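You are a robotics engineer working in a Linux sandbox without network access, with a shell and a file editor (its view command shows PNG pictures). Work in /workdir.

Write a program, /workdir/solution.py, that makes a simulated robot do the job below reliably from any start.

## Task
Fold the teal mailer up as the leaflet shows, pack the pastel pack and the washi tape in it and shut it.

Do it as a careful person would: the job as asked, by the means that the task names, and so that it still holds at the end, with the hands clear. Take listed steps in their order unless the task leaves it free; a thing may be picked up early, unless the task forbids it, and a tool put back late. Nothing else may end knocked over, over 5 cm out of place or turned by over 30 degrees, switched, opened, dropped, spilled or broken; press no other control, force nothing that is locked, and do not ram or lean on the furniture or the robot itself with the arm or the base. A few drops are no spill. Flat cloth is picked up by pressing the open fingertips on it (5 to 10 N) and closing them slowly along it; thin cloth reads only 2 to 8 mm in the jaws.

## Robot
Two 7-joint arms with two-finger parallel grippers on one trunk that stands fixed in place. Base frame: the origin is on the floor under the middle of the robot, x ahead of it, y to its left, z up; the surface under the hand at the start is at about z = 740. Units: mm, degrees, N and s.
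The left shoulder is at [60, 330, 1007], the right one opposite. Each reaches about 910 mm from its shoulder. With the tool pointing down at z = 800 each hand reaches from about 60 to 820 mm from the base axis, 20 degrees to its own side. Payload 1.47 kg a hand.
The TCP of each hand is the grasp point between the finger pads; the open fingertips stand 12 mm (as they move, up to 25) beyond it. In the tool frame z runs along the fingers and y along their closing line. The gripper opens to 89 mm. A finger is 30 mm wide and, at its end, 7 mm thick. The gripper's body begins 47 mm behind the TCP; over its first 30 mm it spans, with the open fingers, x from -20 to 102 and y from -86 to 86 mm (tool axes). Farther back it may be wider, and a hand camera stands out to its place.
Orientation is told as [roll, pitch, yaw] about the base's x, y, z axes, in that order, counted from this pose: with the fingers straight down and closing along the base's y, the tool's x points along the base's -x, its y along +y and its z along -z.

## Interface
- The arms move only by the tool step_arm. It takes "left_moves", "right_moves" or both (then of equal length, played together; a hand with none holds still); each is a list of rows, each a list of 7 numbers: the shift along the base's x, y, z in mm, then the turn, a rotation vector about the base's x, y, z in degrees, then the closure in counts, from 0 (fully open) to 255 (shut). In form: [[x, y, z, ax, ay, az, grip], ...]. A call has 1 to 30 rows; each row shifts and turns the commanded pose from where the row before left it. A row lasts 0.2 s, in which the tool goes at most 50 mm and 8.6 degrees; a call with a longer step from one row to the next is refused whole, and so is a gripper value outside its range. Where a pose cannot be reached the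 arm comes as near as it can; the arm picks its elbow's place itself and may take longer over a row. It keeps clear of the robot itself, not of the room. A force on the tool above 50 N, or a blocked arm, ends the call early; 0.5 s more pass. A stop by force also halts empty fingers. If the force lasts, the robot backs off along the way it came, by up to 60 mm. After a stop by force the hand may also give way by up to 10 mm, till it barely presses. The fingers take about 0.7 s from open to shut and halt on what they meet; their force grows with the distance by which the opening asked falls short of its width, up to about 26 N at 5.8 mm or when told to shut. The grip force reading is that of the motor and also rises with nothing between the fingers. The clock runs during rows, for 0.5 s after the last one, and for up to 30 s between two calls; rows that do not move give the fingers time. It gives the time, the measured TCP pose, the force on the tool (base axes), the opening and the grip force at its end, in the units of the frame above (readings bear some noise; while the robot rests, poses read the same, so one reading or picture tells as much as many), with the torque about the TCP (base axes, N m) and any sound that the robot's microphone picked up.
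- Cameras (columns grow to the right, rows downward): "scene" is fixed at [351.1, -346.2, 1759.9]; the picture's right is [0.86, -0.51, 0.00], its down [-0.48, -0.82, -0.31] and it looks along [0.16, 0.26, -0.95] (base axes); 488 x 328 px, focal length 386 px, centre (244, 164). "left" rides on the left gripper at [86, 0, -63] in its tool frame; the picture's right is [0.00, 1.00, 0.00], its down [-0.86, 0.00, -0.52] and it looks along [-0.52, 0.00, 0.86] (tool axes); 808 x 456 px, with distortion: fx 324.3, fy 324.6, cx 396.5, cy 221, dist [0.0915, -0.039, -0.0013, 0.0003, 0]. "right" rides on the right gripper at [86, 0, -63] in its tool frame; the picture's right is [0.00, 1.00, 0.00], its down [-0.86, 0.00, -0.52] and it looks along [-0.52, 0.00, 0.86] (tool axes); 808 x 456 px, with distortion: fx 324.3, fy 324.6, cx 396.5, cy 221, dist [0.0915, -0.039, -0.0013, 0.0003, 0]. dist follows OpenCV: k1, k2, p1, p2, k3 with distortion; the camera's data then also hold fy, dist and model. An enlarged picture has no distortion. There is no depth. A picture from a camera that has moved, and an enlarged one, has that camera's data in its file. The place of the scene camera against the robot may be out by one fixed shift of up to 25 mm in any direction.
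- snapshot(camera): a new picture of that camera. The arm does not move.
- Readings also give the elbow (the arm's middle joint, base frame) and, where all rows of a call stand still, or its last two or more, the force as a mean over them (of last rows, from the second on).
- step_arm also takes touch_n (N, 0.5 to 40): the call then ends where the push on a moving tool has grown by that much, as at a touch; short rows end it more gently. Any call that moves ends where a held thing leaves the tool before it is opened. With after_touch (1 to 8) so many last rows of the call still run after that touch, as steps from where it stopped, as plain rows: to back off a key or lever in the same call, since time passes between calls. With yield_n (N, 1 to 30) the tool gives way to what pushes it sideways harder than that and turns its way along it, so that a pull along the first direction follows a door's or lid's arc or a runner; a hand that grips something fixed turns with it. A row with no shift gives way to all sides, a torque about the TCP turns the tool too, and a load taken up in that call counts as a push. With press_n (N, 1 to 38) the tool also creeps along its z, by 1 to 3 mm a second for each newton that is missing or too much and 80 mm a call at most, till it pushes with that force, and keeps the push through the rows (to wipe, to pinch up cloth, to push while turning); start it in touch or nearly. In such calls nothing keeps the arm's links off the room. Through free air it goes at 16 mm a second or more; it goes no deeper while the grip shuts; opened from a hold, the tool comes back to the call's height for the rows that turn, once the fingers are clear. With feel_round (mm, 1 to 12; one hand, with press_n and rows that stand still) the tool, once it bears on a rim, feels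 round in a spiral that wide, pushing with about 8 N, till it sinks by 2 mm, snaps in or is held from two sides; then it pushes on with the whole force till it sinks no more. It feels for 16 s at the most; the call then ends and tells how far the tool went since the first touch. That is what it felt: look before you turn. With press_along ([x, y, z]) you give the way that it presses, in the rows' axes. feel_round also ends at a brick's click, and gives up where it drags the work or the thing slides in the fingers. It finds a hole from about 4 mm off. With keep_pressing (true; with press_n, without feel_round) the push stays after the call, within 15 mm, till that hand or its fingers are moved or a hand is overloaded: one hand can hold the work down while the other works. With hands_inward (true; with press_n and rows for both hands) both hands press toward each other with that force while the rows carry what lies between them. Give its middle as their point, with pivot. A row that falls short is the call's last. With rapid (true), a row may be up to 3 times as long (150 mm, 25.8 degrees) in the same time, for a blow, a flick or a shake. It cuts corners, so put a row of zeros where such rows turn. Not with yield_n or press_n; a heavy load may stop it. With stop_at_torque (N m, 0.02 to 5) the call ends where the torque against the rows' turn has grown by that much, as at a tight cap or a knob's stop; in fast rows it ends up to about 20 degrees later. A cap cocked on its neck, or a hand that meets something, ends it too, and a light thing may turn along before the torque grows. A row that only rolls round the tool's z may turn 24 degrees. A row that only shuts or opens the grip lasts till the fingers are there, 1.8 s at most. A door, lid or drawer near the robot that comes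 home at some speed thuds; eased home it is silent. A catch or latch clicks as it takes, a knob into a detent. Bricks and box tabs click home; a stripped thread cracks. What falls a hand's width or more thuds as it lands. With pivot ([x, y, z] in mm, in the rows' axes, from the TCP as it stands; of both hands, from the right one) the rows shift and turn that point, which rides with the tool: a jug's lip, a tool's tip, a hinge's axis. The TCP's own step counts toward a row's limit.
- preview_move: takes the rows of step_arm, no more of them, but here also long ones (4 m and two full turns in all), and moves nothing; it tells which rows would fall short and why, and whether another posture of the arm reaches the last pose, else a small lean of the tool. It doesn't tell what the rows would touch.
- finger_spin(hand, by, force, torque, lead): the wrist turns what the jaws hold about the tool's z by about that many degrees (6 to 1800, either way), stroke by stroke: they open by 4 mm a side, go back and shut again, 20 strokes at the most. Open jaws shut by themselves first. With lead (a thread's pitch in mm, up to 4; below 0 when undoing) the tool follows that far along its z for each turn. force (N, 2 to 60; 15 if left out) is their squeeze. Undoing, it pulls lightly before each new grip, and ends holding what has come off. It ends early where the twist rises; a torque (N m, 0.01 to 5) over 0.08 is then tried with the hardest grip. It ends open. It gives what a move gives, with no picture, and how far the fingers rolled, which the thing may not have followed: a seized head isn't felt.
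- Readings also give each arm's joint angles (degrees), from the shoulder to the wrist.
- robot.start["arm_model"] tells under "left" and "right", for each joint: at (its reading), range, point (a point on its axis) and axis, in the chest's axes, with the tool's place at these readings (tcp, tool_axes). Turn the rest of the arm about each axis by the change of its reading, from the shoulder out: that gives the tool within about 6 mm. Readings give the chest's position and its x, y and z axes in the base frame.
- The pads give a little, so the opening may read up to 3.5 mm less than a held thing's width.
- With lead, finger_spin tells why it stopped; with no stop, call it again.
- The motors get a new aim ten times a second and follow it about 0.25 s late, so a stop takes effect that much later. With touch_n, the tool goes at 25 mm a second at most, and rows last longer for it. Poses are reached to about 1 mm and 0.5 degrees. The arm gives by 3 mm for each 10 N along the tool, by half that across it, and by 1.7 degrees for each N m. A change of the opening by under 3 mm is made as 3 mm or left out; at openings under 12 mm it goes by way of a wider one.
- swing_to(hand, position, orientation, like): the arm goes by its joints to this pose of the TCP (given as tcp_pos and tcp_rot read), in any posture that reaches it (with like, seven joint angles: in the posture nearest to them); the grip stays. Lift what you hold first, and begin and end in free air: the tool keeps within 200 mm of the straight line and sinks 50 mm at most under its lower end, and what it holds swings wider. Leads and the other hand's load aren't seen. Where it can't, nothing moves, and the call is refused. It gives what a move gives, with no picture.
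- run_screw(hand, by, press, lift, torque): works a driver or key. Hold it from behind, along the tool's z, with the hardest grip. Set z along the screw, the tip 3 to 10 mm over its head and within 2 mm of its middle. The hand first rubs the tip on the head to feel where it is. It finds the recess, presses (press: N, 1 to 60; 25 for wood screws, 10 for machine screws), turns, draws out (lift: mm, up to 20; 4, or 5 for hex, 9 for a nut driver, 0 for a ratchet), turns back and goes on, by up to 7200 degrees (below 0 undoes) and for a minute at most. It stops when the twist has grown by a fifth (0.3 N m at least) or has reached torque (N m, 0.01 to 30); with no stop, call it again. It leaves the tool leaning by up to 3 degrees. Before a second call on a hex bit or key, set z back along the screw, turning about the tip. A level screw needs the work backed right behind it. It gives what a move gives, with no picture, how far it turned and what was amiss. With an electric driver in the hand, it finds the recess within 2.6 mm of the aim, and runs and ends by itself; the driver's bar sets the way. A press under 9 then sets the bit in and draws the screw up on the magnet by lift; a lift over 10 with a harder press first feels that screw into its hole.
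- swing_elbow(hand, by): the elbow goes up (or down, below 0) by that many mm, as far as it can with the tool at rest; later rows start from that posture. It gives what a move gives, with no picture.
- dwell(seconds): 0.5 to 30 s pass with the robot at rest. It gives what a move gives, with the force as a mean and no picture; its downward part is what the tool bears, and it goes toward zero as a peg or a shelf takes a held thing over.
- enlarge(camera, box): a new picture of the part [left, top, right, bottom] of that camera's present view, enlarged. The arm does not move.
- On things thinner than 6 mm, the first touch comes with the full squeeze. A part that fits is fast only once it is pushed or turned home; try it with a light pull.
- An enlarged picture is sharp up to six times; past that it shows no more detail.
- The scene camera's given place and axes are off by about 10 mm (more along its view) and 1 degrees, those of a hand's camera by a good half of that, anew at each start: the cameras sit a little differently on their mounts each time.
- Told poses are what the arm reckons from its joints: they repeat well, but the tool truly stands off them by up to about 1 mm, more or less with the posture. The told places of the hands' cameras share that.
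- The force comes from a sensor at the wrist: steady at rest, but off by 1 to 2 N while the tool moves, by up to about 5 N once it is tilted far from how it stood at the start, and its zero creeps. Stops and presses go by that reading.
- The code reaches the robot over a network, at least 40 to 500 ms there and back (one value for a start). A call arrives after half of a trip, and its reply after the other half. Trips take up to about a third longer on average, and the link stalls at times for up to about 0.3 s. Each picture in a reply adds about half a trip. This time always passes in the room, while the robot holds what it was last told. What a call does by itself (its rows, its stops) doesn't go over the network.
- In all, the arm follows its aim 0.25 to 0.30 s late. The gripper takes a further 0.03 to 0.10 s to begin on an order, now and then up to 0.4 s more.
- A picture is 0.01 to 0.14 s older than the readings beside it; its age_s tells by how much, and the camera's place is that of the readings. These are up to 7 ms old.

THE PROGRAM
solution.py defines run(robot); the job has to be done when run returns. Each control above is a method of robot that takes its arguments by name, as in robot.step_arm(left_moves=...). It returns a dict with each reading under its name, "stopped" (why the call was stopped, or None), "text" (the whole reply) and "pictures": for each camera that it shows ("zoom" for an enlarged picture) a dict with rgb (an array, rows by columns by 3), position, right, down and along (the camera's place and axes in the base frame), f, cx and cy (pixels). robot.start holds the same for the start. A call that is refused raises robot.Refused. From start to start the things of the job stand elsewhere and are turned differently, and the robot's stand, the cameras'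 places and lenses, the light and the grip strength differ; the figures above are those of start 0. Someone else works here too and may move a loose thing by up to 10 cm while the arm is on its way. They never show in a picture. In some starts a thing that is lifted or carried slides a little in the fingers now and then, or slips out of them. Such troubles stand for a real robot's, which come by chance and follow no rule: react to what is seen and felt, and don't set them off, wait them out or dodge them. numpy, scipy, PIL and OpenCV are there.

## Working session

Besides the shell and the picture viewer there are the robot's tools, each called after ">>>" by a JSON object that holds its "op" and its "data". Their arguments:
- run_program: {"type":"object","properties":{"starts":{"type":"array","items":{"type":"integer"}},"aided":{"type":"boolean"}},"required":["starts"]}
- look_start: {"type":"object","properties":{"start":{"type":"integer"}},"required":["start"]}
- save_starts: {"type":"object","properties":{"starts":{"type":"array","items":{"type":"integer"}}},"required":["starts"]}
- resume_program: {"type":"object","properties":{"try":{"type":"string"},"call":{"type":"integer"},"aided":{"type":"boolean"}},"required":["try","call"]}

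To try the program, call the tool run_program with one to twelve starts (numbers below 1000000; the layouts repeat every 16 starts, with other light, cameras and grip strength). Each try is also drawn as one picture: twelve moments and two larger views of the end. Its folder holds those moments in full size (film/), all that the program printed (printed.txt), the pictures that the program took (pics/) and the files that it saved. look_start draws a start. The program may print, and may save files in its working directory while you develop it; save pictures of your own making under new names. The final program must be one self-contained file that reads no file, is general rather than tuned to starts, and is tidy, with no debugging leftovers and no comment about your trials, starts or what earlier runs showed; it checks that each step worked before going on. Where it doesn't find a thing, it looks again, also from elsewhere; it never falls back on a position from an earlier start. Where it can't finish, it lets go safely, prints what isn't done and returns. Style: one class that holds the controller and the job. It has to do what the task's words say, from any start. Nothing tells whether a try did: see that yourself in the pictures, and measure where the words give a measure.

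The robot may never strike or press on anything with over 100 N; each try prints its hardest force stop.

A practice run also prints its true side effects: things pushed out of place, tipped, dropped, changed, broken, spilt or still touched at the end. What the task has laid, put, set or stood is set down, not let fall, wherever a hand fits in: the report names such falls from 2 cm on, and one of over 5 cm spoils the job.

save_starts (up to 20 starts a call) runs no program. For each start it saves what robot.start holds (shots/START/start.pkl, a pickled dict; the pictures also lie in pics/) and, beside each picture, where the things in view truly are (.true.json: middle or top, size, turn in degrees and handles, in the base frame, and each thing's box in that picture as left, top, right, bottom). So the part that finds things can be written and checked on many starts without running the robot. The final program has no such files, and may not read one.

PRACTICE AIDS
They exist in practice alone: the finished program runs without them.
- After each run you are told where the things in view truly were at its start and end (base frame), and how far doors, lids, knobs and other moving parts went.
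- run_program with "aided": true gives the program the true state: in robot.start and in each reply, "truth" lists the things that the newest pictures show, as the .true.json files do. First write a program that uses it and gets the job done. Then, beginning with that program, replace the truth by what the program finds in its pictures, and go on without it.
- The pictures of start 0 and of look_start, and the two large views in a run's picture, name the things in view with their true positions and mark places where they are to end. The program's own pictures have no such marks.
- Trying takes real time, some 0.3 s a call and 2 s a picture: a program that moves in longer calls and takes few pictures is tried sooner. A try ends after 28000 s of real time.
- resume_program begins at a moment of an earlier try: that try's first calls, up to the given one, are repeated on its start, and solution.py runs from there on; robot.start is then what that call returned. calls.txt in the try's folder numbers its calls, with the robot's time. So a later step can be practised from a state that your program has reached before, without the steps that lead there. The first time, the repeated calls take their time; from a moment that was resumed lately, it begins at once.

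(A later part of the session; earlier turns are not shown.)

>>> {"op": "run_program", "data": {"starts": [1008,1009,1010,1011,1012,1013,1014,1015]}}

```text
start 1008: the program ran to its end; ended at 589 s after 238 calls; force stops 0; side effects: none; picture: runs/075_start1008/film.png
truly, at the start (base frame, mm): teal mailer middle [539.0, 27.0, 741.0], turned -146.0 degrees; pastel pack middle [450.0, 292.0, 749.0], turned 127.0 degrees; teal mailer inside top [541.0, 24.0, 743.0], turned -146.0 degrees; washi tape middle [521.0, -371.0, 749.0], turned -74.0 degrees; teal mailer front wall middle [487.0, 103.0, 741.0], turned to 0.0 degrees (shut 90.0, open 0.0); teal mailer left front ear middle [588.0, 172.0, 741.0], turned to -0.0 degrees (shut 90.0, open 0.0); teal mailer right back ear middle [489.0, -118.0, 741.0], turned to 0.0 degrees (shut 90.0, open 0.0); teal mailer right wall top middle [403.0, -66.0, 741.0], turned to 0.0 degrees (shut 90.0, open 0.0); teal mailer right inner wall middle [374.0, -85.0, 741.0], turned to 0.0 degrees (shut 90.0, open 0.0); teal mailer right outer wall middle [431.0, -46.0, 741.0], turned to 0.0 degrees (shut 90.0, open 0.0); teal mailer right front ear middle [386.0, 34.0, 741.0], turned to -0.0 degrees (shut 90.0, open 0.0); teal mailer right lid wing middle [552.0, -189.0, 741.0], turned to 0.0 degrees (shut 90.0, open 0.0); teal mailer left outer wall middle [646.0, 100.0, 741.0], turned to 0.0 degrees (shut 90.0, open 0.0); teal mailer back wall middle [591.0, -50.0, 741.0], turned to -0.0 degrees (shut 90.0, open 0.0); teal mailer left wall top middle [675.0, 120.0, 741.0], turned to 0.0 degrees (shut 90.0, open 0.0); teal mailer lid middle [643.0, -126.0, 741.0], turned to 0.0 degrees (shut 90.0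, open 0.0)
truly, at the end (base frame, mm): teal mailer middle [483.0, -44.0, 741.0], turned -91.0 degrees; pastel pack middle [493.0, 8.0, 752.0], turned 87.0 degrees; teal mailer inside top [487.0, -44.0, 743.0], turned -91.0 degrees; washi tape middle [474.0, -62.0, 752.0], turned -47.0 degrees; teal mailer left wall top middle [485.0, 51.0, 804.0], turned to 91.6 degrees (shut 90.0, open 0.0); teal mailer left lid wing middle [486.0, 44.0, 779.0], turned to 89.0 degrees (shut 90.0, open 0.0); teal mailer left outer wall middle [485.0, 55.0, 773.0], turned to 89.6 degrees (shut 90.0, open 0.0); teal mailer left inner wall middle [485.0, 48.0, 773.0], turned to 87.8 degrees (shut 90.0, open 0.0); teal mailer right wall top middle [481.0, -139.0, 804.0], turned to 92.0 degrees (shut 90.0, open 0.0); teal mailer front wall middle [421.0, -43.0, 773.0], turned to 89.3 degrees (shut 90.0, open 0.0); teal mailer tuck flap middle [425.0, -43.0, 772.0], turned to 88.1 degrees (shut 90.0, open 0.0); teal mailer lid middle [484.0, -44.0, 802.0], turned to 91.5 degrees (shut 90.0, open 0.0); teal mailer right outer wall middle [481.0, -142.0, 773.0], turned to 89.6 degrees (shut 90.0, open 0.0); teal mailer right lid wing middle [482.0, -130.0, 779.0], turned to 92.7 degrees (shut 90.0, open 0.0); teal mailer right inner wall middle [482.0, -135.0, 773.0], turned to 87.3 degrees (shut 90.0, open 0.0); teal mailer back wall middle [544.0, -45.0, 773.0], turned to 90.7 degrees (shut 90.0, open 0.0)
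truly, parts that move: teal mailer front wall turns from 90 (shut) to 0 (open) degrees: 0 at the start, -30.2 to 120.4 on the way, 89.3 at the end; teal mailer left front ear turns from 90 (shut) to 0 (open) degrees: -0 at the start, -0 to 155.7 on the way, 89.5 at the end; teal mailer right back ear turns from 90 (shut) to 0 (open) degrees: 0 at the start, 0 to 150.8 on the way, 89.5 at the end; teal mailer right wall top turns from 90 (shut) to 0 (open) degrees: 0 at the start, 0 to 98.5 on the way, 92 at the end; teal mailer right inner wall turns from 90 (shut) to 0 (open) degrees: 0 at the start, 0 to 110.4 on the way, 87.3 at the end; teal mailer right outer wall turns from 90 (shut) to 0 (open) degrees: 0 at the start, -1.1 to 90.5 on the way, 89.6 at the end; teal mailer right front ear turns from 90 (shut) to 0 (open) degrees: -0 at the start, -0 to 153.9 on the way, 89.5 at the end; teal mailer right lid wing turns from 90 (shut) to 0 (open) degrees: 0 at the start, 0 to 160.5 on the way, 92.7 at the end
The mailer is folded, packed and shut.

start 1009: the program ran to its end; ended at 597 s after 250 calls; force stops 0; side effects: none; picture: runs/075_start1009/film.png
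truly, at the start (base frame, mm): teal mailer middle [590.0, 5.0, 741.0], turned -155.0 degrees; pastel pack middle [549.0, 251.0, 749.0], turned -122.0 degrees; teal mailer inside top [592.0, 1.0, 743.0], turned -155.0 degrees; washi tape middle [471.0, -342.0, 749.0], turned -107.0 degrees; teal mailer right front ear middle [440.0, 35.0, 741.0], turned to -0.0 degrees (shut 90.0, open 0.0); teal mailer front wall middle [550.0, 88.0, 741.0], turned to 0.0 degrees (shut 90.0, open 0.0); teal mailer right inner wall middle [410.0, -80.0, 741.0], turned to 0.0 degrees (shut 90.0, open 0.0); teal mailer right back ear middle [518.0, -131.0, 741.0], turned to 0.0 degrees (shut 90.0, open 0.0); teal mailer right wall top middle [441.0, -66.0, 741.0], turned to 0.0 degrees (shut 90.0, open 0.0); teal mailer right outer wall middle [472.0, -51.0, 741.0], turned to 0.0 degrees (shut 90.0, open 0.0); teal mailer right lid wing middle [569.0, -210.0, 741.0], turned to 0.0 degrees (shut 90.0, open 0.0); teal mailer left front ear middle [661.0, 140.0, 741.0], turned to -0.0 degrees (shut 90.0, open 0.0); teal mailer back wall middle [630.0, -80.0, 741.0], turned to -0.0 degrees (shut 90.0, open 0.0); teal mailer left outer wall middle [708.0, 60.0, 741.0], turned to 0.0 degrees (shut 90.0, open 0.0); teal mailer lid middle [669.0, -162.0, 741.0], turned to 0.0 degrees (shut 90.0, open 0.0); teal mailer left wall top middle [739.0, 75.0, 741.0], turned to 0.0 degrees (shut 90.0, open 0.0)
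truly, at the end (base frame, mm): teal mailer middle [485.0, -42.0, 741.0], turned -91.0 degrees; pastel pack middle [495.0, 9.0, 752.0], turned 87.0 degrees; teal mailer inside top [489.0, -42.0, 743.0], turned -91.0 degrees; washi tape middle [477.0, -60.0, 752.0], turned -78.0 degrees; teal mailer left wall top middle [488.0, 53.0, 804.0], turned to 92.7 degrees (shut 90.0, open 0.0); teal mailer left lid wing middle [488.0, 45.0, 779.0], turned to 89.0 degrees (shut 90.0, open 0.0); teal mailer left outer wall middle [488.0, 56.0, 773.0], turned to 89.6 degrees (shut 90.0, open 0.0); teal mailer left inner wall middle [488.0, 49.0, 773.0], turned to 86.7 degrees (shut 90.0, open 0.0); teal mailer right wall top middle [483.0, -137.0, 804.0], turned to 92.6 degrees (shut 90.0, open 0.0); teal mailer front wall middle [423.0, -40.0, 773.0], turned to 89.3 degrees (shut 90.0, open 0.0); teal mailer tuck flap middle [426.0, -41.0, 772.0], turned to 88.3 degrees (shut 90.0, open 0.0); teal mailer lid middle [486.0, -42.0, 802.0], turned to 91.3 degrees (shut 90.0, open 0.0); teal mailer right outer wall middle [483.0, -141.0, 773.0], turned to 89.6 degrees (shut 90.0, open 0.0); teal mailer right lid wing middle [483.0, -128.0, 779.0], turned to 92.3 degrees (shut 90.0, open 0.0); teal mailer right inner wall middle [483.0, -133.0, 773.0], turned to 86.8 degrees (shut 90.0, open 0.0); teal mailer back wall middle [546.0, -44.0, 773.0], turned to 90.9 degrees (shut 90.0, open 0.0)
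truly, parts that move: teal mailer right front ear turns from 90 (shut) to 0 (open) degrees: -0 at the start, -0 to 153.5 on the way, 89.5 at the end; teal mailer front wall turns from 90 (shut) to 0 (open) degrees: 0 at the start, -31.1 to 121 on the way, 89.3 at the end; teal mailer right inner wall turns from 90 (shut) to 0 (open) degrees: 0 at the start, 0 to 109.5 on the way, 86.8 at the end; teal mailer right back ear turns from 90 (shut) to 0 (open) degrees: 0 at the start, 0 to 156.1 on the way, 89.5 at the end; teal mailer right wall top turns from 90 (shut) to 0 (open) degrees: 0 at the start, 0 to 99.5 on the way, 92.6 at the end; teal mailer right outer wall turns from 90 (shut) to 0 (open) degrees: 0 at the start, -0.5 to 90.5 on the way, 89.6 at the end; teal mailer right lid wing turns from 90 (shut) to 0 (open) degrees: 0 at the start, 0 to 160.6 on the way, 92.3 at the end; teal mailer left front ear turns from 90 (shut) to 0 (open) degrees: -0 at the start, -0 to 156.2 on the way, 89.5 at the end
The mailer is folded, packed and shut.

start 1010: the program ran to its end; ended at 654 s after 260 calls; force stops 0; side effects: none; picture: runs/075_start1010/film.png
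truly, at the start (base frame, mm): teal mailer middle [463.0, 90.0, 742.0], turned -70.0 degrees; pastel pack middle [485.0, 320.0, 749.0], turned -125.0 degrees; teal mailer inside top [467.0, 91.0, 743.0], turned -70.0 degrees; washi tape middle [495.0, -315.0, 749.0], turned -71.0 degrees; teal mailer left lid wing middle [598.0, 258.0, 742.0], turned to 0.0 degrees (shut 90.0, open 0.0); teal mailer left back ear middle [506.0, 237.0, 742.0], turned to 0.0 degrees (shut 90.0, open 0.0); teal mailer left wall top middle [405.0, 244.0, 742.0], turned to 0.0 degrees (shut 90.0, open 0.0); teal mailer left inner wall middle [393.0, 277.0, 742.0], turned to 0.0 degrees (shut 90.0, open 0.0); teal mailer left outer wall middle [418.0, 212.0, 742.0], turned to -0.0 degrees (shut 90.0, open 0.0); teal mailer lid middle [636.0, 155.0, 742.0], turned to 0.0 degrees (shut 90.0, open 0.0); teal mailer back wall middle [550.0, 123.0, 742.0], turned to -0.0 degrees (shut 90.0, open 0.0); teal mailer right front ear middle [420.0, -57.0, 742.0], turned to -0.0 degrees (shut 90.0, open 0.0); teal mailer right inner wall middle [533.0, -97.0, 742.0], turned to 0.0 degrees (shut 90.0, open 0.0); teal mailer tuck flap middle [718.0, 185.0, 741.0], turned to 0.0 degrees (shut 90.0, open 0.0); teal mailer right wall top middle [521.0, -64.0, 742.0], turned to 0.0 degrees (shut 90.0, open 0.0); teal mailer right outer wall middle [508.0, -32.0, 742.0], turned to -0.0 degrees (shut 90.0, open 0.0)
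truly, at the end (base frame, mm): teal mailer middle [479.0, -43.0, 741.0], turned -90.0 degrees; pastel pack middle [480.0, 9.0, 752.0], turned 89.0 degrees; teal mailer inside top [483.0, -43.0, 743.0], turned -90.0 degrees; washi tape middle [471.0, -62.0, 752.0], turned -43.0 degrees; teal mailer left wall top middle [480.0, 52.0, 804.0], turned to 90.5 degrees (shut 90.0, open 0.0); teal mailer left lid wing middle [481.0, 44.0, 779.0], turned to 89.1 degrees (shut 90.0, open 0.0); teal mailer left outer wall middle [480.0, 55.0, 773.0], turned to 89.6 degrees (shut 90.0, open 0.0); teal mailer left inner wall middle [480.0, 48.0, 773.0], turned to 88.9 degrees (shut 90.0, open 0.0); teal mailer right wall top middle [479.0, -138.0, 804.0], turned to 92.5 degrees (shut 90.0, open 0.0); teal mailer front wall middle [418.0, -43.0, 773.0], turned to 89.4 degrees (shut 90.0, open 0.0); teal mailer tuck flap middle [421.0, -43.0, 772.0], turned to 88.2 degrees (shut 90.0, open 0.0); teal mailer lid middle [480.0, -43.0, 802.0], turned to 91.4 degrees (shut 90.0, open 0.0); teal mailer right outer wall middle [479.0, -142.0, 773.0], turned to 89.6 degrees (shut 90.0, open 0.0); teal mailer right lid wing middle [480.0, -129.0, 779.0], turned to 92.8 degrees (shut 90.0, open 0.0); teal mailer right inner wall middle [479.0, -135.0, 773.0], turned to 86.8 degrees (shut 90.0, open 0.0); teal mailer back wall middle [541.0, -44.0, 773.0], turned to 90.8 degrees (shut 90.0, open 0.0)
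truly, parts that move: teal mailer left lid wing turns from 90 (shut) to 0 (open) degrees: 0 at the start, -0.5 to 152 on the way, 89.1 at the end; teal mailer left back ear turns from 90 (shut) to 0 (open) degrees: 0 at the start, 0 to 147.6 on the way, 89.6 at the end; teal mailer left wall top turns from 90 (shut) to 0 (open) degrees: 0 at the start, 0 to 99.6 on the way, 90.5 at the end; teal mailer left inner wall turns from 90 (shut) to 0 (open) degrees: 0 at the start, 0 to 110.4 on the way, 88.9 at the end; teal mailer left outer wall turns from 90 (shut) to 0 (open) degrees: -0 at the start, -2.6 to 90.6 on the way, 89.6 at the end; teal mailer lid turns from 90 (shut) to 0 (open) degrees: 0 at the start, -4 to 91.4 on the way, 91.4 at the end; teal mailer back wall turns from 90 (shut) to 0 (open) degrees: -0 at the start, -0 to 129 on the way, 90.8 at the end; teal mailer right front ear turns from 90 (shut) to 0 (open) degrees: -0 at the start, -0 to 151.8 on the way, 89.5 at the end
The mailer is folded, packed and shut.

start 1011: the program ran to its end; ended at 620 s after 261 calls; force stops 0; side effects: none; picture: runs/075_start1011/film.png
truly, at the start (base frame, mm): teal mailer middle [610.0, 40.0, 741.0], turned 162.0 degrees; pastel pack middle [549.0, 288.0, 749.0], turned -2.0 degrees; teal mailer inside top [609.0, 37.0, 743.0], turned 162.0 degrees; washi tape middle [521.0, -327.0, 749.0], turned -58.0 degrees; teal mailer right inner wall middle [421.0, 103.0, 741.0], turned to 0.0 degrees (shut 90.0, open 0.0); teal mailer right wall top middle [453.0, 92.0, 741.0], turned to 0.0 degrees (shut 90.0, open 0.0); teal mailer right front ear middle [522.0, 166.0, 741.0], turned to -0.0 degrees (shut 90.0, open 0.0); teal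 mailer right outer wall middle [487.0, 81.0, 741.0], turned to 0.0 degrees (shut 90.0, open 0.0); teal mailer right back ear middle [465.0, -8.0, 741.0], turned to 0.0 degrees (shut 90.0, open 0.0); teal mailer right lid wing middle [447.0, -101.0, 741.0], turned to 0.0 degrees (shut 90.0, open 0.0); teal mailer tuck flap middle [525.0, -218.0, 741.0], turned to -0.0 degrees (shut 90.0, open 0.0); teal mailer front wall middle [639.0, 128.0, 741.0], turned to 0.0 degrees (shut 90.0, open 0.0); teal mailer lid middle [552.0, -135.0, 741.0], turned to 0.0 degrees (shut 90.0, open 0.0); teal mailer back wall middle [581.0, -48.0, 741.0], turned to -0.0 degrees (shut 90.0, open 0.0); teal mailer left lid wing middle [657.0, -170.0, 741.0], turned to 0.0 degrees (shut 90.0, open 0.0); teal mailer left front ear middle [755.0, 89.0, 741.0], turned to -0.0 degrees (shut 90.0, open 0.0)
truly, at the end (base frame, mm): teal mailer middle [479.0, -44.0, 741.0], turned -90.0 degrees; pastel pack middle [480.0, 9.0, 752.0], turned -90.0 degrees; teal mailer inside top [483.0, -44.0, 743.0], turned -90.0 degrees; washi tape middle [469.0, -62.0, 752.0], turned -28.0 degrees; teal mailer left wall top middle [480.0, 51.0, 804.0], turned to 91.2 degrees (shut 90.0, open 0.0); teal mailer left lid wing middle [480.0, 43.0, 779.0], turned to 89.0 degrees (shut 90.0, open 0.0); teal mailer left outer wall middle [480.0, 55.0, 773.0], turned to 89.6 degrees (shut 90.0, open 0.0); teal mailer left inner wall middle [480.0, 47.0, 773.0], turned to 88.1 degrees (shut 90.0, open 0.0); teal mailer right wall top middle [479.0, -139.0, 804.0], turned to 91.2 degrees (shut 90.0, open 0.0); teal mailer front wall middle [417.0, -44.0, 773.0], turned to 89.3 degrees (shut 90.0, open 0.0); teal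 mailer tuck flap middle [420.0, -44.0, 772.0], turned to 88.1 degrees (shut 90.0, open 0.0); teal mailer lid middle [480.0, -44.0, 802.0], turned to 91.5 degrees (shut 90.0, open 0.0); teal mailer right outer wall middle [479.0, -143.0, 773.0], turned to 89.6 degrees (shut 90.0, open 0.0); teal mailer right lid wing middle [479.0, -130.0, 779.0], turned to 92.2 degrees (shut 90.0, open 0.0); teal mailer right inner wall middle [479.0, -135.0, 773.0], turned to 88.2 degrees (shut 90.0, open 0.0); teal mailer back wall middle [540.0, -44.0, 773.0], turned to 90.7 degrees (shut 90.0, open 0.0)
truly, parts that move: teal mailer right inner wall turns from 90 (shut) to 0 (open) degrees: 0 at the start, 0 to 108.5 on the way, 88.2 at the end; teal mailer right wall top turns from 90 (shut) to 0 (open) degrees: 0 at the start, 0 to 98.6 on the way, 91.2 at the end; teal mailer right front ear turns from 90 (shut) to 0 (open) degrees: -0 at the start, -0 to 154.5 on the way, 89.5 at the end; teal mailer right outer wall turns from 90 (shut) to 0 (open) degrees: 0 at the start, -1.7 to 90.5 on the way, 89.6 at the end; teal mailer right back ear turns from 90 (shut) to 0 (open) degrees: 0 at the start, 0 to 152.4 on the way, 89.6 at the end; teal mailer right lid wing turns from 90 (shut) to 0 (open) degrees: 0 at the start, 0 to 160.1 on the way, 92.2 at the end; teal mailer tuck flap turns from 90 (shut) to 0 (open) degrees: -0 at the start, -0 to 132.2 on the way, 88.1 at the end; teal mailer front wall turns from 90 (shut) to 0 (open) degrees: 0 at the start, -31.8 to 121 on the way, 89.3 at the end
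The mailer is folded, packed and shut.

start 1012: the program ran to its end; ended at 575 s after 249 calls; force stops 0; side effects: none; picture: runs/075_start1012/film.png
truly, at the start (base frame, mm): teal mailer middle [570.0, 53.0, 741.0], turned -106.0 degrees; pastel pack middle [655.0, 358.0, 749.0], turned 105.0 degrees; teal mailer inside top [574.0, 52.0, 743.0], turned -106.0 degrees; washi tape middle [606.0, -286.0, 749.0], turned -56.0 degrees; teal mailer right inner wall middle [514.0, -138.0, 741.0], turned to 0.0 degrees (shut 90.0, open 0.0); teal mailer right wall top middle [524.0, -105.0, 741.0], turned to 0.0 degrees (shut 90.0, open 0.0); teal mailer right outer wall middle [534.0, -72.0, 741.0], turned to 0.0 degrees (shut 90.0, open 0.0); teal mailer right front ear middle [448.0, -39.0, 741.0], turned to -0.0 degrees (shut 90.0, open 0.0); teal mailer right back ear middle [624.0, -90.0, 741.0], turned to 0.0 degrees (shut 90.0, open 0.0); teal mailer left front ear middle [517.0, 196.0, 741.0], turned to -0.0 degrees (shut 90.0, open 0.0); teal mailer front wall middle [481.0, 79.0, 741.0], turned to 0.0 degrees (shut 90.0, open 0.0); teal mailer right lid wing middle [717.0, -105.0, 741.0], turned to 0.0 degrees (shut 90.0, open 0.0); teal mailer left outer wall middle [607.0, 178.0, 741.0], turned to 0.0 degrees (shut 90.0, open 0.0); teal mailer left wall top middle [616.0, 211.0, 741.0], turned to 0.0 degrees (shut 90.0, open 0.0); teal mailer left inner wall middle [626.0, 244.0, 741.0], turned to 0.0 degrees (shut 90.0, open 0.0); teal mailer back wall middle [660.0, 27.0, 741.0], turned to -0.0 degrees (shut 90.0, open 0.0)
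truly, at the end (base frame, mm): teal mailer middle [479.0, -42.0, 741.0], turned -90.0 degrees; pastel pack middle [481.0, 7.0, 752.0], turned 90.0 degrees; teal mailer inside top [483.0, -42.0, 743.0], turned -90.0 degrees; washi tape middle [470.0, -60.0, 752.0], turned -26.0 degrees; teal mailer left wall top middle [479.0, 53.0, 804.0], turned to 91.0 degrees (shut 90.0, open 0.0); teal mailer left lid wing middle [480.0, 45.0, 779.0], turned to 89.1 degrees (shut 90.0, open 0.0); teal mailer left outer wall middle [479.0, 56.0, 773.0], turned to 89.6 degrees (shut 90.0, open 0.0); teal mailer left inner wall middle [479.0, 49.0, 773.0], turned to 88.3 degrees (shut 90.0, open 0.0); teal mailer right wall top middle [479.0, -138.0, 804.0], turned to 92.7 degrees (shut 90.0, open 0.0); teal mailer front wall middle [417.0, -42.0, 773.0], turned to 89.4 degrees (shut 90.0, open 0.0); teal mailer tuck flap middle [421.0, -42.0, 772.0], turned to 88.1 degrees (shut 90.0, open 0.0); teal mailer lid middle [480.0, -42.0, 802.0], turned to 91.5 degrees (shut 90.0, open 0.0); teal mailer right outer wall middle [479.0, -141.0, 773.0], turned to 89.6 degrees (shut 90.0, open 0.0); teal mailer right lid wing middle [480.0, -129.0, 779.0], turned to 92.0 degrees (shut 90.0, open 0.0); teal mailer right inner wall middle [479.0, -134.0, 773.0], turned to 86.7 degrees (shut 90.0, open 0.0); teal mailer back wall middle [540.0, -42.0, 773.0], turned to 90.7 degrees (shut 90.0, open 0.0)
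truly, parts that move: teal mailer right inner wall turns from 90 (shut) to 0 (open) degrees: 0 at the start, 0 to 108 on the way, 86.7 at the end; teal mailer right wall top turns from 90 (shut) to 0 (open) degrees: 0 at the start, 0 to 99.2 on the way, 92.7 at the end; teal mailer right outer wall turns from 90 (shut) to 0 (open) degrees: 0 at the start, -0.6 to 90.6 on the way, 89.6 at the end; teal mailer right front ear turns from 90 (shut) to 0 (open) degrees: -0 at the start, -0 to 153.2 on the way, 89.5 at the end; teal mailer right back ear turns from 90 (shut) to 0 (open) degrees: 0 at the start, 0 to 153.4 on the way, 89.6 at the end; teal mailer left front ear turns from 90 (shut) to 0 (open) degrees: -0 at the start, -0 to 154.3 on the way, 89.5 at the end; teal mailer front wall turns from 90 (shut) to 0 (open) degrees: 0 at the start, -31.8 to 119.6 on the way, 89.4 at the end; teal mailer right lid wing turns from 90 (shut) to 0 (open) degrees: 0 at the start, 0 to 160.1 on the way, 92 at the end
The mailer is folded, packed and shut.

start 1013: the program ran to its end; ended at 599 s after 248 calls; force stops 0; side effects: none; picture: runs/075_start1013/film.png
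truly, at the start (base frame, mm): teal mailer middle [448.0, 31.0, 741.0], turned -101.0 degrees; pastel pack middle [506.0, 360.0, 749.0], turned -175.0 degrees; teal mailer inside top [452.0, 30.0, 743.0], turned -101.0 degrees; washi tape middle [466.0, -290.0, 749.0], turned -58.0 degrees; teal mailer right inner wall middle [411.0, -165.0, 741.0], turned to 0.0 degrees (shut 90.0, open 0.0); teal mailer right back ear middle [515.0, -107.0, 741.0], turned to 0.0 degrees (shut 90.0, open 0.0); teal mailer right wall top middle [417.0, -131.0, 741.0], turned to 0.0 degrees (shut 90.0, open 0.0); teal mailer right outer wall middle [424.0, -97.0, 741.0], turned to 0.0 degrees (shut 90.0, open 0.0); teal mailer right lid wing middle [609.0, -113.0, 741.0], turned to 0.0 degrees (shut 90.0, open 0.0); teal mailer right front ear middle [335.0, -72.0, 741.0], turned to -0.0 degrees (shut 90.0, open 0.0); teal mailer back wall middle [540.0, 13.0, 741.0], turned to -0.0 degrees (shut 90.0, open 0.0); teal mailer lid middle [629.0, -4.0, 741.0], turned to -0.0 degrees (shut 90.0, open 0.0); teal mailer left front ear middle [381.0, 168.0, 741.0], turned to -0.0 degrees (shut 90.0, open 0.0); teal mailer left inner wall middle [486.0, 226.0, 741.0], turned to 0.0 degrees (shut 90.0, open 0.0); teal mailer left wall top middle [479.0, 193.0, 741.0], turned to 0.0 degrees (shut 90.0, open 0.0); teal mailer left outer wall middle [473.0, 158.0, 741.0], turned to 0.0 degrees (shut 90.0, open 0.0)
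truly, at the end (base frame, mm): teal mailer middle [478.0, -45.0, 741.0], turned -90.0 degrees; pastel pack middle [482.0, 6.0, 752.0], turned 89.0 degrees; teal mailer inside top [482.0, -45.0, 743.0], turned -90.0 degrees; washi tape middle [465.0, -63.0, 752.0], turned -28.0 degrees; teal mailer left wall top middle [478.0, 51.0, 804.0], turned to 90.5 degrees (shut 90.0, open 0.0); teal mailer left lid wing middle [479.0, 43.0, 779.0], turned to 89.1 degrees (shut 90.0, open 0.0); teal mailer left outer wall middle [478.0, 54.0, 773.0], turned to 89.6 degrees (shut 90.0, open 0.0); teal mailer left inner wall middle [478.0, 47.0, 773.0], turned to 88.8 degrees (shut 90.0, open 0.0); teal mailer right wall top middle [477.0, -140.0, 804.0], turned to 91.8 degrees (shut 90.0, open 0.0); teal mailer front wall middle [416.0, -44.0, 773.0], turned to 89.4 degrees (shut 90.0, open 0.0); teal mailer tuck flap middle [419.0, -44.0, 772.0], turned to 88.2 degrees (shut 90.0, open 0.0); teal mailer lid middle [478.0, -45.0, 802.0], turned to 91.4 degrees (shut 90.0, open 0.0); teal mailer right outer wall middle [477.0, -143.0, 773.0], turned to 89.6 degrees (shut 90.0, open 0.0); teal mailer right lid wing middle [478.0, -131.0, 779.0], turned to 91.9 degrees (shut 90.0, open 0.0); teal mailer right inner wall middle [477.0, -136.0, 773.0], turned to 87.6 degrees (shut 90.0, open 0.0); teal mailer back wall middle [539.0, -45.0, 773.0], turned to 90.8 degrees (shut 90.0, open 0.0)
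truly, parts that move: teal mailer right inner wall turns from 90 (shut) to 0 (open) degrees: 0 at the start, 0 to 109.6 on the way, 87.6 at the end; teal mailer right back ear turns from 90 (shut) to 0 (open) degrees: 0 at the start, 0 to 151 on the way, 89.6 at the end; teal mailer right wall top turns from 90 (shut) to 0 (open) degrees: 0 at the start, 0 to 99.4 on the way, 91.8 at the end; teal mailer right outer wall turns from 90 (shut) to 0 (open) degrees: 0 at the start, -0.4 to 90.5 on the way, 89.6 at the end; teal mailer right lid wing turns from 90 (shut) to 0 (open) degrees: 0 at the start, 0 to 159.6 on the way, 91.9 at the end; teal mailer right front ear turns from 90 (shut) to 0 (open) degrees: -0 at the start, -0 to 154 on the way, 89.5 at the end; teal mailer back wall turns from 90 (shut) to 0 (open) degrees: -0 at the start, -0 to 129.2 on the way, 90.8 at the end; teal mailer lid turns from 90 (shut) to 0 (open) degrees: -0 at the start, -3.6 to 91.4 on the way, 91.4 at the end
The mailer is folded, packed and shut.

start 1014: the program ran to its end; ended at 668 s after 249 calls; force stops 0; side effects: none; picture: runs/075_start1014/film.png
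truly, at the start (base frame, mm): teal mailer middle [578.0, 28.0, 741.0], turned -54.0 degrees; pastel pack middle [531.0, 381.0, 749.0], turned 167.0 degrees; teal mailer inside top [582.0, 30.0, 743.0], turned -54.0 degrees; washi tape middle [542.0, -286.0, 749.0], turned -82.0 degrees; teal mailer left inner wall middle [461.0, 188.0, 741.0], turned to 0.0 degrees (shut 90.0, open 0.0); teal mailer left wall top middle [481.0, 161.0, 741.0], turned to 0.0 degrees (shut 90.0, open 0.0); teal mailer left outer wall middle [501.0, 133.0, 741.0], turned to 0.0 degrees (shut 90.0, open 0.0); teal mailer left back ear middle [580.0, 181.0, 741.0], turned to 0.0 degrees (shut 90.0, open 0.0); teal mailer front wall middle [504.0, -27.0, 741.0], turned to 0.0 degrees (shut 90.0, open 0.0); teal mailer left front ear middle [432.0, 72.0, 741.0], turned to -0.0 degrees (shut 90.0, open 0.0); teal mailer right front ear middle [577.0, -125.0, 741.0], turned to -0.0 degrees (shut 90.0, open 0.0); teal mailer left lid wing middle [662.0, 227.0, 741.0], turned to 0.0 degrees (shut 90.0, open 0.0); teal mailer right outer wall middle [655.0, -77.0, 741.0], turned to 0.0 degrees (shut 90.0, open 0.0); teal mailer right wall top middle [676.0, -105.0, 741.0], turned to 0.0 degrees (shut 90.0, open 0.0); teal mailer back wall middle [654.0, 83.0, 741.0], turned to -0.0 degrees (shut 90.0, open 0.0); teal mailer right inner wall middle [696.0, -133.0, 741.0], turned to 0.0 degrees (shut 90.0, open 0.0)
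truly, at the end (base frame, mm): teal mailer middle [475.0, -40.0, 741.0], turned -90.0 degrees; pastel pack middle [478.0, 12.0, 752.0], turned 90.0 degrees; teal mailer inside top [479.0, -40.0, 743.0], turned -90.0 degrees; washi tape middle [466.0, -58.0, 752.0], turned -51.0 degrees; teal mailer left wall top middle [475.0, 56.0, 805.0], turned to 85.3 degrees (shut 90.0, open 0.0); teal mailer left lid wing middle [476.0, 47.0, 779.0], turned to 90.1 degrees (shut 90.0, open 0.0); teal mailer left outer wall middle [475.0, 59.0, 773.0], turned to 89.6 degrees (shut 90.0, open 0.0); teal mailer left inner wall middle [475.0, 52.0, 774.0], turned to 94.0 degrees (shut 90.0, open 0.0); teal mailer right wall top middle [476.0, -135.0, 804.0], turned to 92.2 degrees (shut 90.0, open 0.0); teal mailer front wall middle [414.0, -40.0, 773.0], turned to 89.4 degrees (shut 90.0, open 0.0); teal mailer tuck flap middle [417.0, -40.0, 772.0], turned to 88.1 degrees (shut 90.0, open 0.0); teal mailer lid middle [476.0, -40.0, 802.0], turned to 91.5 degrees (shut 90.0, open 0.0); teal mailer right outer wall middle [476.0, -138.0, 773.0], turned to 89.6 degrees (shut 90.0, open 0.0); teal mailer right lid wing middle [476.0, -126.0, 779.0], turned to 91.5 degrees (shut 90.0, open 0.0); teal mailer right inner wall middle [476.0, -131.0, 773.0], turned to 87.2 degrees (shut 90.0, open 0.0); teal mailer back wall middle [536.0, -39.0, 773.0], turned to 90.7 degrees (shut 90.0, open 0.0)
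truly, parts that move: teal mailer left inner wall turns from 90 (shut) to 0 (open) degrees: 0 at the start, 0 to 110.5 on the way, 94 at the end; teal mailer left wall top turns from 90 (shut) to 0 (open) degrees: 0 at the start, 0 to 99.4 on the way, 85.3 at the end; teal mailer left outer wall turns from 90 (shut) to 0 (open) degrees: 0 at the start, -1.9 to 90.6 on the way, 89.6 at the end; teal mailer left back ear turns from 90 (shut) to 0 (open) degrees: 0 at the start, 0 to 150.5 on the way, 89.6 at the end; teal mailer front wall turns from 90 (shut) to 0 (open) degrees: 0 at the start, -28.2 to 120.7 on the way, 89.4 at the end; teal mailer left front ear turns from 90 (shut) to 0 (open) degrees: -0 at the start, -0 to 155.8 on the way, 89.5 at the end; teal mailer right front ear turns from 90 (shut) to 0 (open) degrees: -0 at the start, -0 to 155.6 on the way, 89.5 at the end; teal mailer left lid wing turns from 90 (shut) to 0 (open) degrees: 0 at the start, -0.4 to 155.2 on the way, 90.1 at the end
The mailer is folded, packed and shut.

start 1015: the program ran to its end; ended at 612 s after 252 calls; force stops 0; side effects: none; picture: runs/075_start1015/film.png
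truly, at the start (base frame, mm): teal mailer middle [596.0, 192.0, 741.0], turned -161.0 degrees; pastel pack middle [484.0, 427.0, 749.0], turned -148.0 degrees; teal mailer inside top [597.0, 188.0, 743.0], turned -161.0 degrees; washi tape middle [479.0, -213.0, 749.0], turned -104.0 degrees; teal mailer right lid wing middle [553.0, -20.0, 741.0], turned to 0.0 degrees (shut 90.0, open 0.0); teal mailer right back ear middle [511.0, 65.0, 741.0], turned to 0.0 degrees (shut 90.0, open 0.0); teal mailer front wall middle [565.0, 279.0, 741.0], turned to 0.0 degrees (shut 90.0, open 0.0); teal mailer right front ear middle [450.0, 238.0, 741.0], turned to -0.0 degrees (shut 90.0, open 0.0); teal mailer right inner wall middle [408.0, 126.0, 741.0], turned to 0.0 degrees (shut 90.0, open 0.0); teal mailer right wall top middle [440.0, 137.0, 741.0], turned to 0.0 degrees (shut 90.0, open 0.0); teal mailer lid middle [657.0, 18.0, 741.0], turned to 0.0 degrees (shut 90.0, open 0.0); teal mailer tuck flap middle [686.0, -65.0, 741.0], turned to -0.0 degrees (shut 90.0, open 0.0); teal mailer right outer wall middle [473.0, 149.0, 741.0], turned to 0.0 degrees (shut 90.0, open 0.0); teal mailer left front ear middle [681.0, 319.0, 741.0], turned to -0.0 degrees (shut 90.0, open 0.0); teal mailer back wall middle [627.0, 104.0, 741.0], turned to -0.0 degrees (shut 90.0, open 0.0); teal mailer left outer wall middle [718.0, 235.0, 741.0], turned to 0.0 degrees (shut 90.0, open 0.0)
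truly, at the end (base frame, mm): teal mailer middle [476.0, -43.0, 741.0], turned -89.0 degrees; pastel pack middle [477.0, 10.0, 752.0], turned 91.0 degrees; teal mailer inside top [480.0, -42.0, 743.0], turned -89.0 degrees; washi tape middle [468.0, -60.0, 752.0], turned -74.0 degrees; teal mailer left wall top middle [476.0, 53.0, 804.0], turned to 91.7 degrees (shut 90.0, open 0.0); teal mailer left lid wing middle [476.0, 45.0, 779.0], turned to 89.0 degrees (shut 90.0, open 0.0); teal mailer left outer wall middle [476.0, 56.0, 773.0], turned to 89.6 degrees (shut 90.0, open 0.0); teal mailer left inner wall middle [476.0, 49.0, 773.0], turned to 87.6 degrees (shut 90.0, open 0.0); teal mailer right wall top middle [477.0, -138.0, 805.0], turned to 90.2 degrees (shut 90.0, open 0.0); teal mailer front wall middle [415.0, -43.0, 773.0], turned to 89.4 degrees (shut 90.0, open 0.0); teal mailer tuck flap middle [418.0, -43.0, 772.0], turned to 88.1 degrees (shut 90.0, open 0.0); teal mailer lid middle [477.0, -43.0, 802.0], turned to 91.5 degrees (shut 90.0, open 0.0); teal mailer right outer wall middle [477.0, -141.0, 773.0], turned to 89.6 degrees (shut 90.0, open 0.0); teal mailer right lid wing middle [478.0, -129.0, 779.0], turned to 91.2 degrees (shut 90.0, open 0.0); teal mailer right inner wall middle [477.0, -134.0, 773.0], turned to 89.2 degrees (shut 90.0, open 0.0); teal mailer back wall middle [538.0, -42.0, 773.0], turned to 90.7 degrees (shut 90.0, open 0.0)
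truly, parts that move: teal mailer right lid wing turns from 90 (shut) to 0 (open) degrees: 0 at the start, 0 to 158.2 on the way, 91.2 at the end; teal mailer right back ear turns from 90 (shut) to 0 (open) degrees: 0 at the start, 0 to 153.4 on the way, 89.5 at the end; teal mailer front wall turns from 90 (shut) to 0 (open) degrees: 0 at the start, -30 to 120.5 on the way, 89.4 at the end; teal mailer right front ear turns from 90 (shut) to 0 (open) degrees: -0 at the start, -0 to 153 on the way, 89.5 at the end; teal mailer right inner wall turns from 90 (shut) to 0 (open) degrees: 0 at the start, 0 to 108.6 on the way, 89.2 at the end; teal mailer right wall top turns from 90 (shut) to 0 (open) degrees: 0 at the start, 0 to 98 on the way, 90.2 at the end; teal mailer lid turns from 90 (shut) to 0 (open) degrees: 0 at the start, -4 to 91.5 on the way, 91.5 at the end; teal mailer tuck flap turns from 90 (shut) to 0 (open) degrees: -0 at the start, -0 to 132.3 on the way, 88.1 at the end
The mailer is folded, packed and shut.
```

```bash
cd /workdir && python - <<'P'
import glob
from PIL import Image, ImageDraw
runs=sorted(glob.glob('runs/07[45]_start*'))
W,H=300,225
m=Image.new('RGB',(4*W,4*H))
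for i,r in enumerate(runs):
    f=Image.open(r+'/film.png').convert('RGB').crop((22,600,618,1000)).resize((W,H))
    fr=sorted(glob.glob(r+'/film/*'))
    last=[x for x in fr if 'end' not in x] or fr
    f=Image.open(last[-1]).convert('RGB').resize((W,H))
    ImageDraw.Draw(f).text((3,3),r[-4:],fill='red'); m.paste(f,((i%4)*W,(i//4)*H))
print(fr[-4:])
m.save('pics/final_ends.png')
P
for r in runs/07[45]_start*; do cmp -s $r/solution.py solution.py && echo -n "same " ; cat $r/printed.txt; done | sort | uniq -c
```

```text
['runs/075_start1015/film/08_317s.png', 'runs/075_start1015/film/09_401s.png', 'runs/075_start1015/film/10_501s.png', 'runs/075_start1015/film/11_612s.png']
     16 same The mailer is folded, packed and shut.
```

View /workdir/pics/final_ends.png

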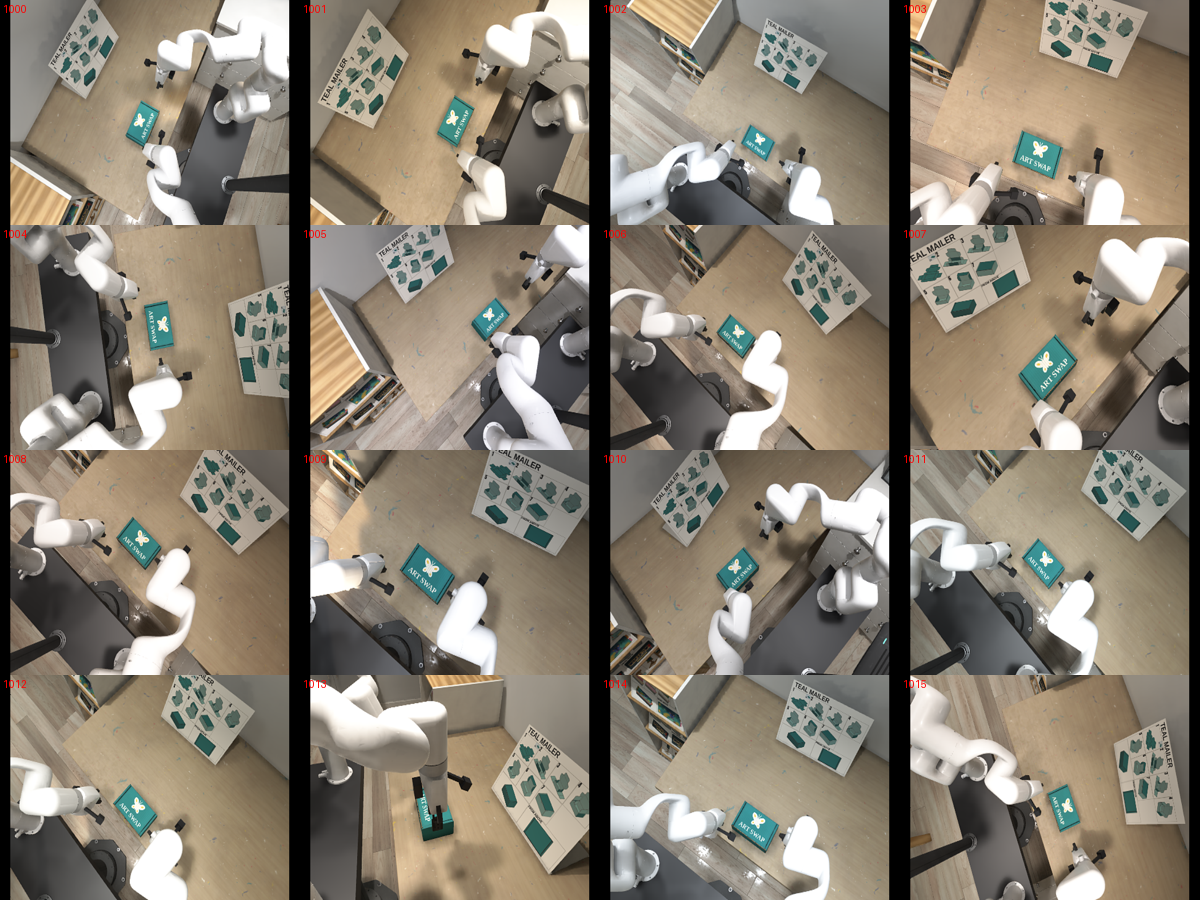

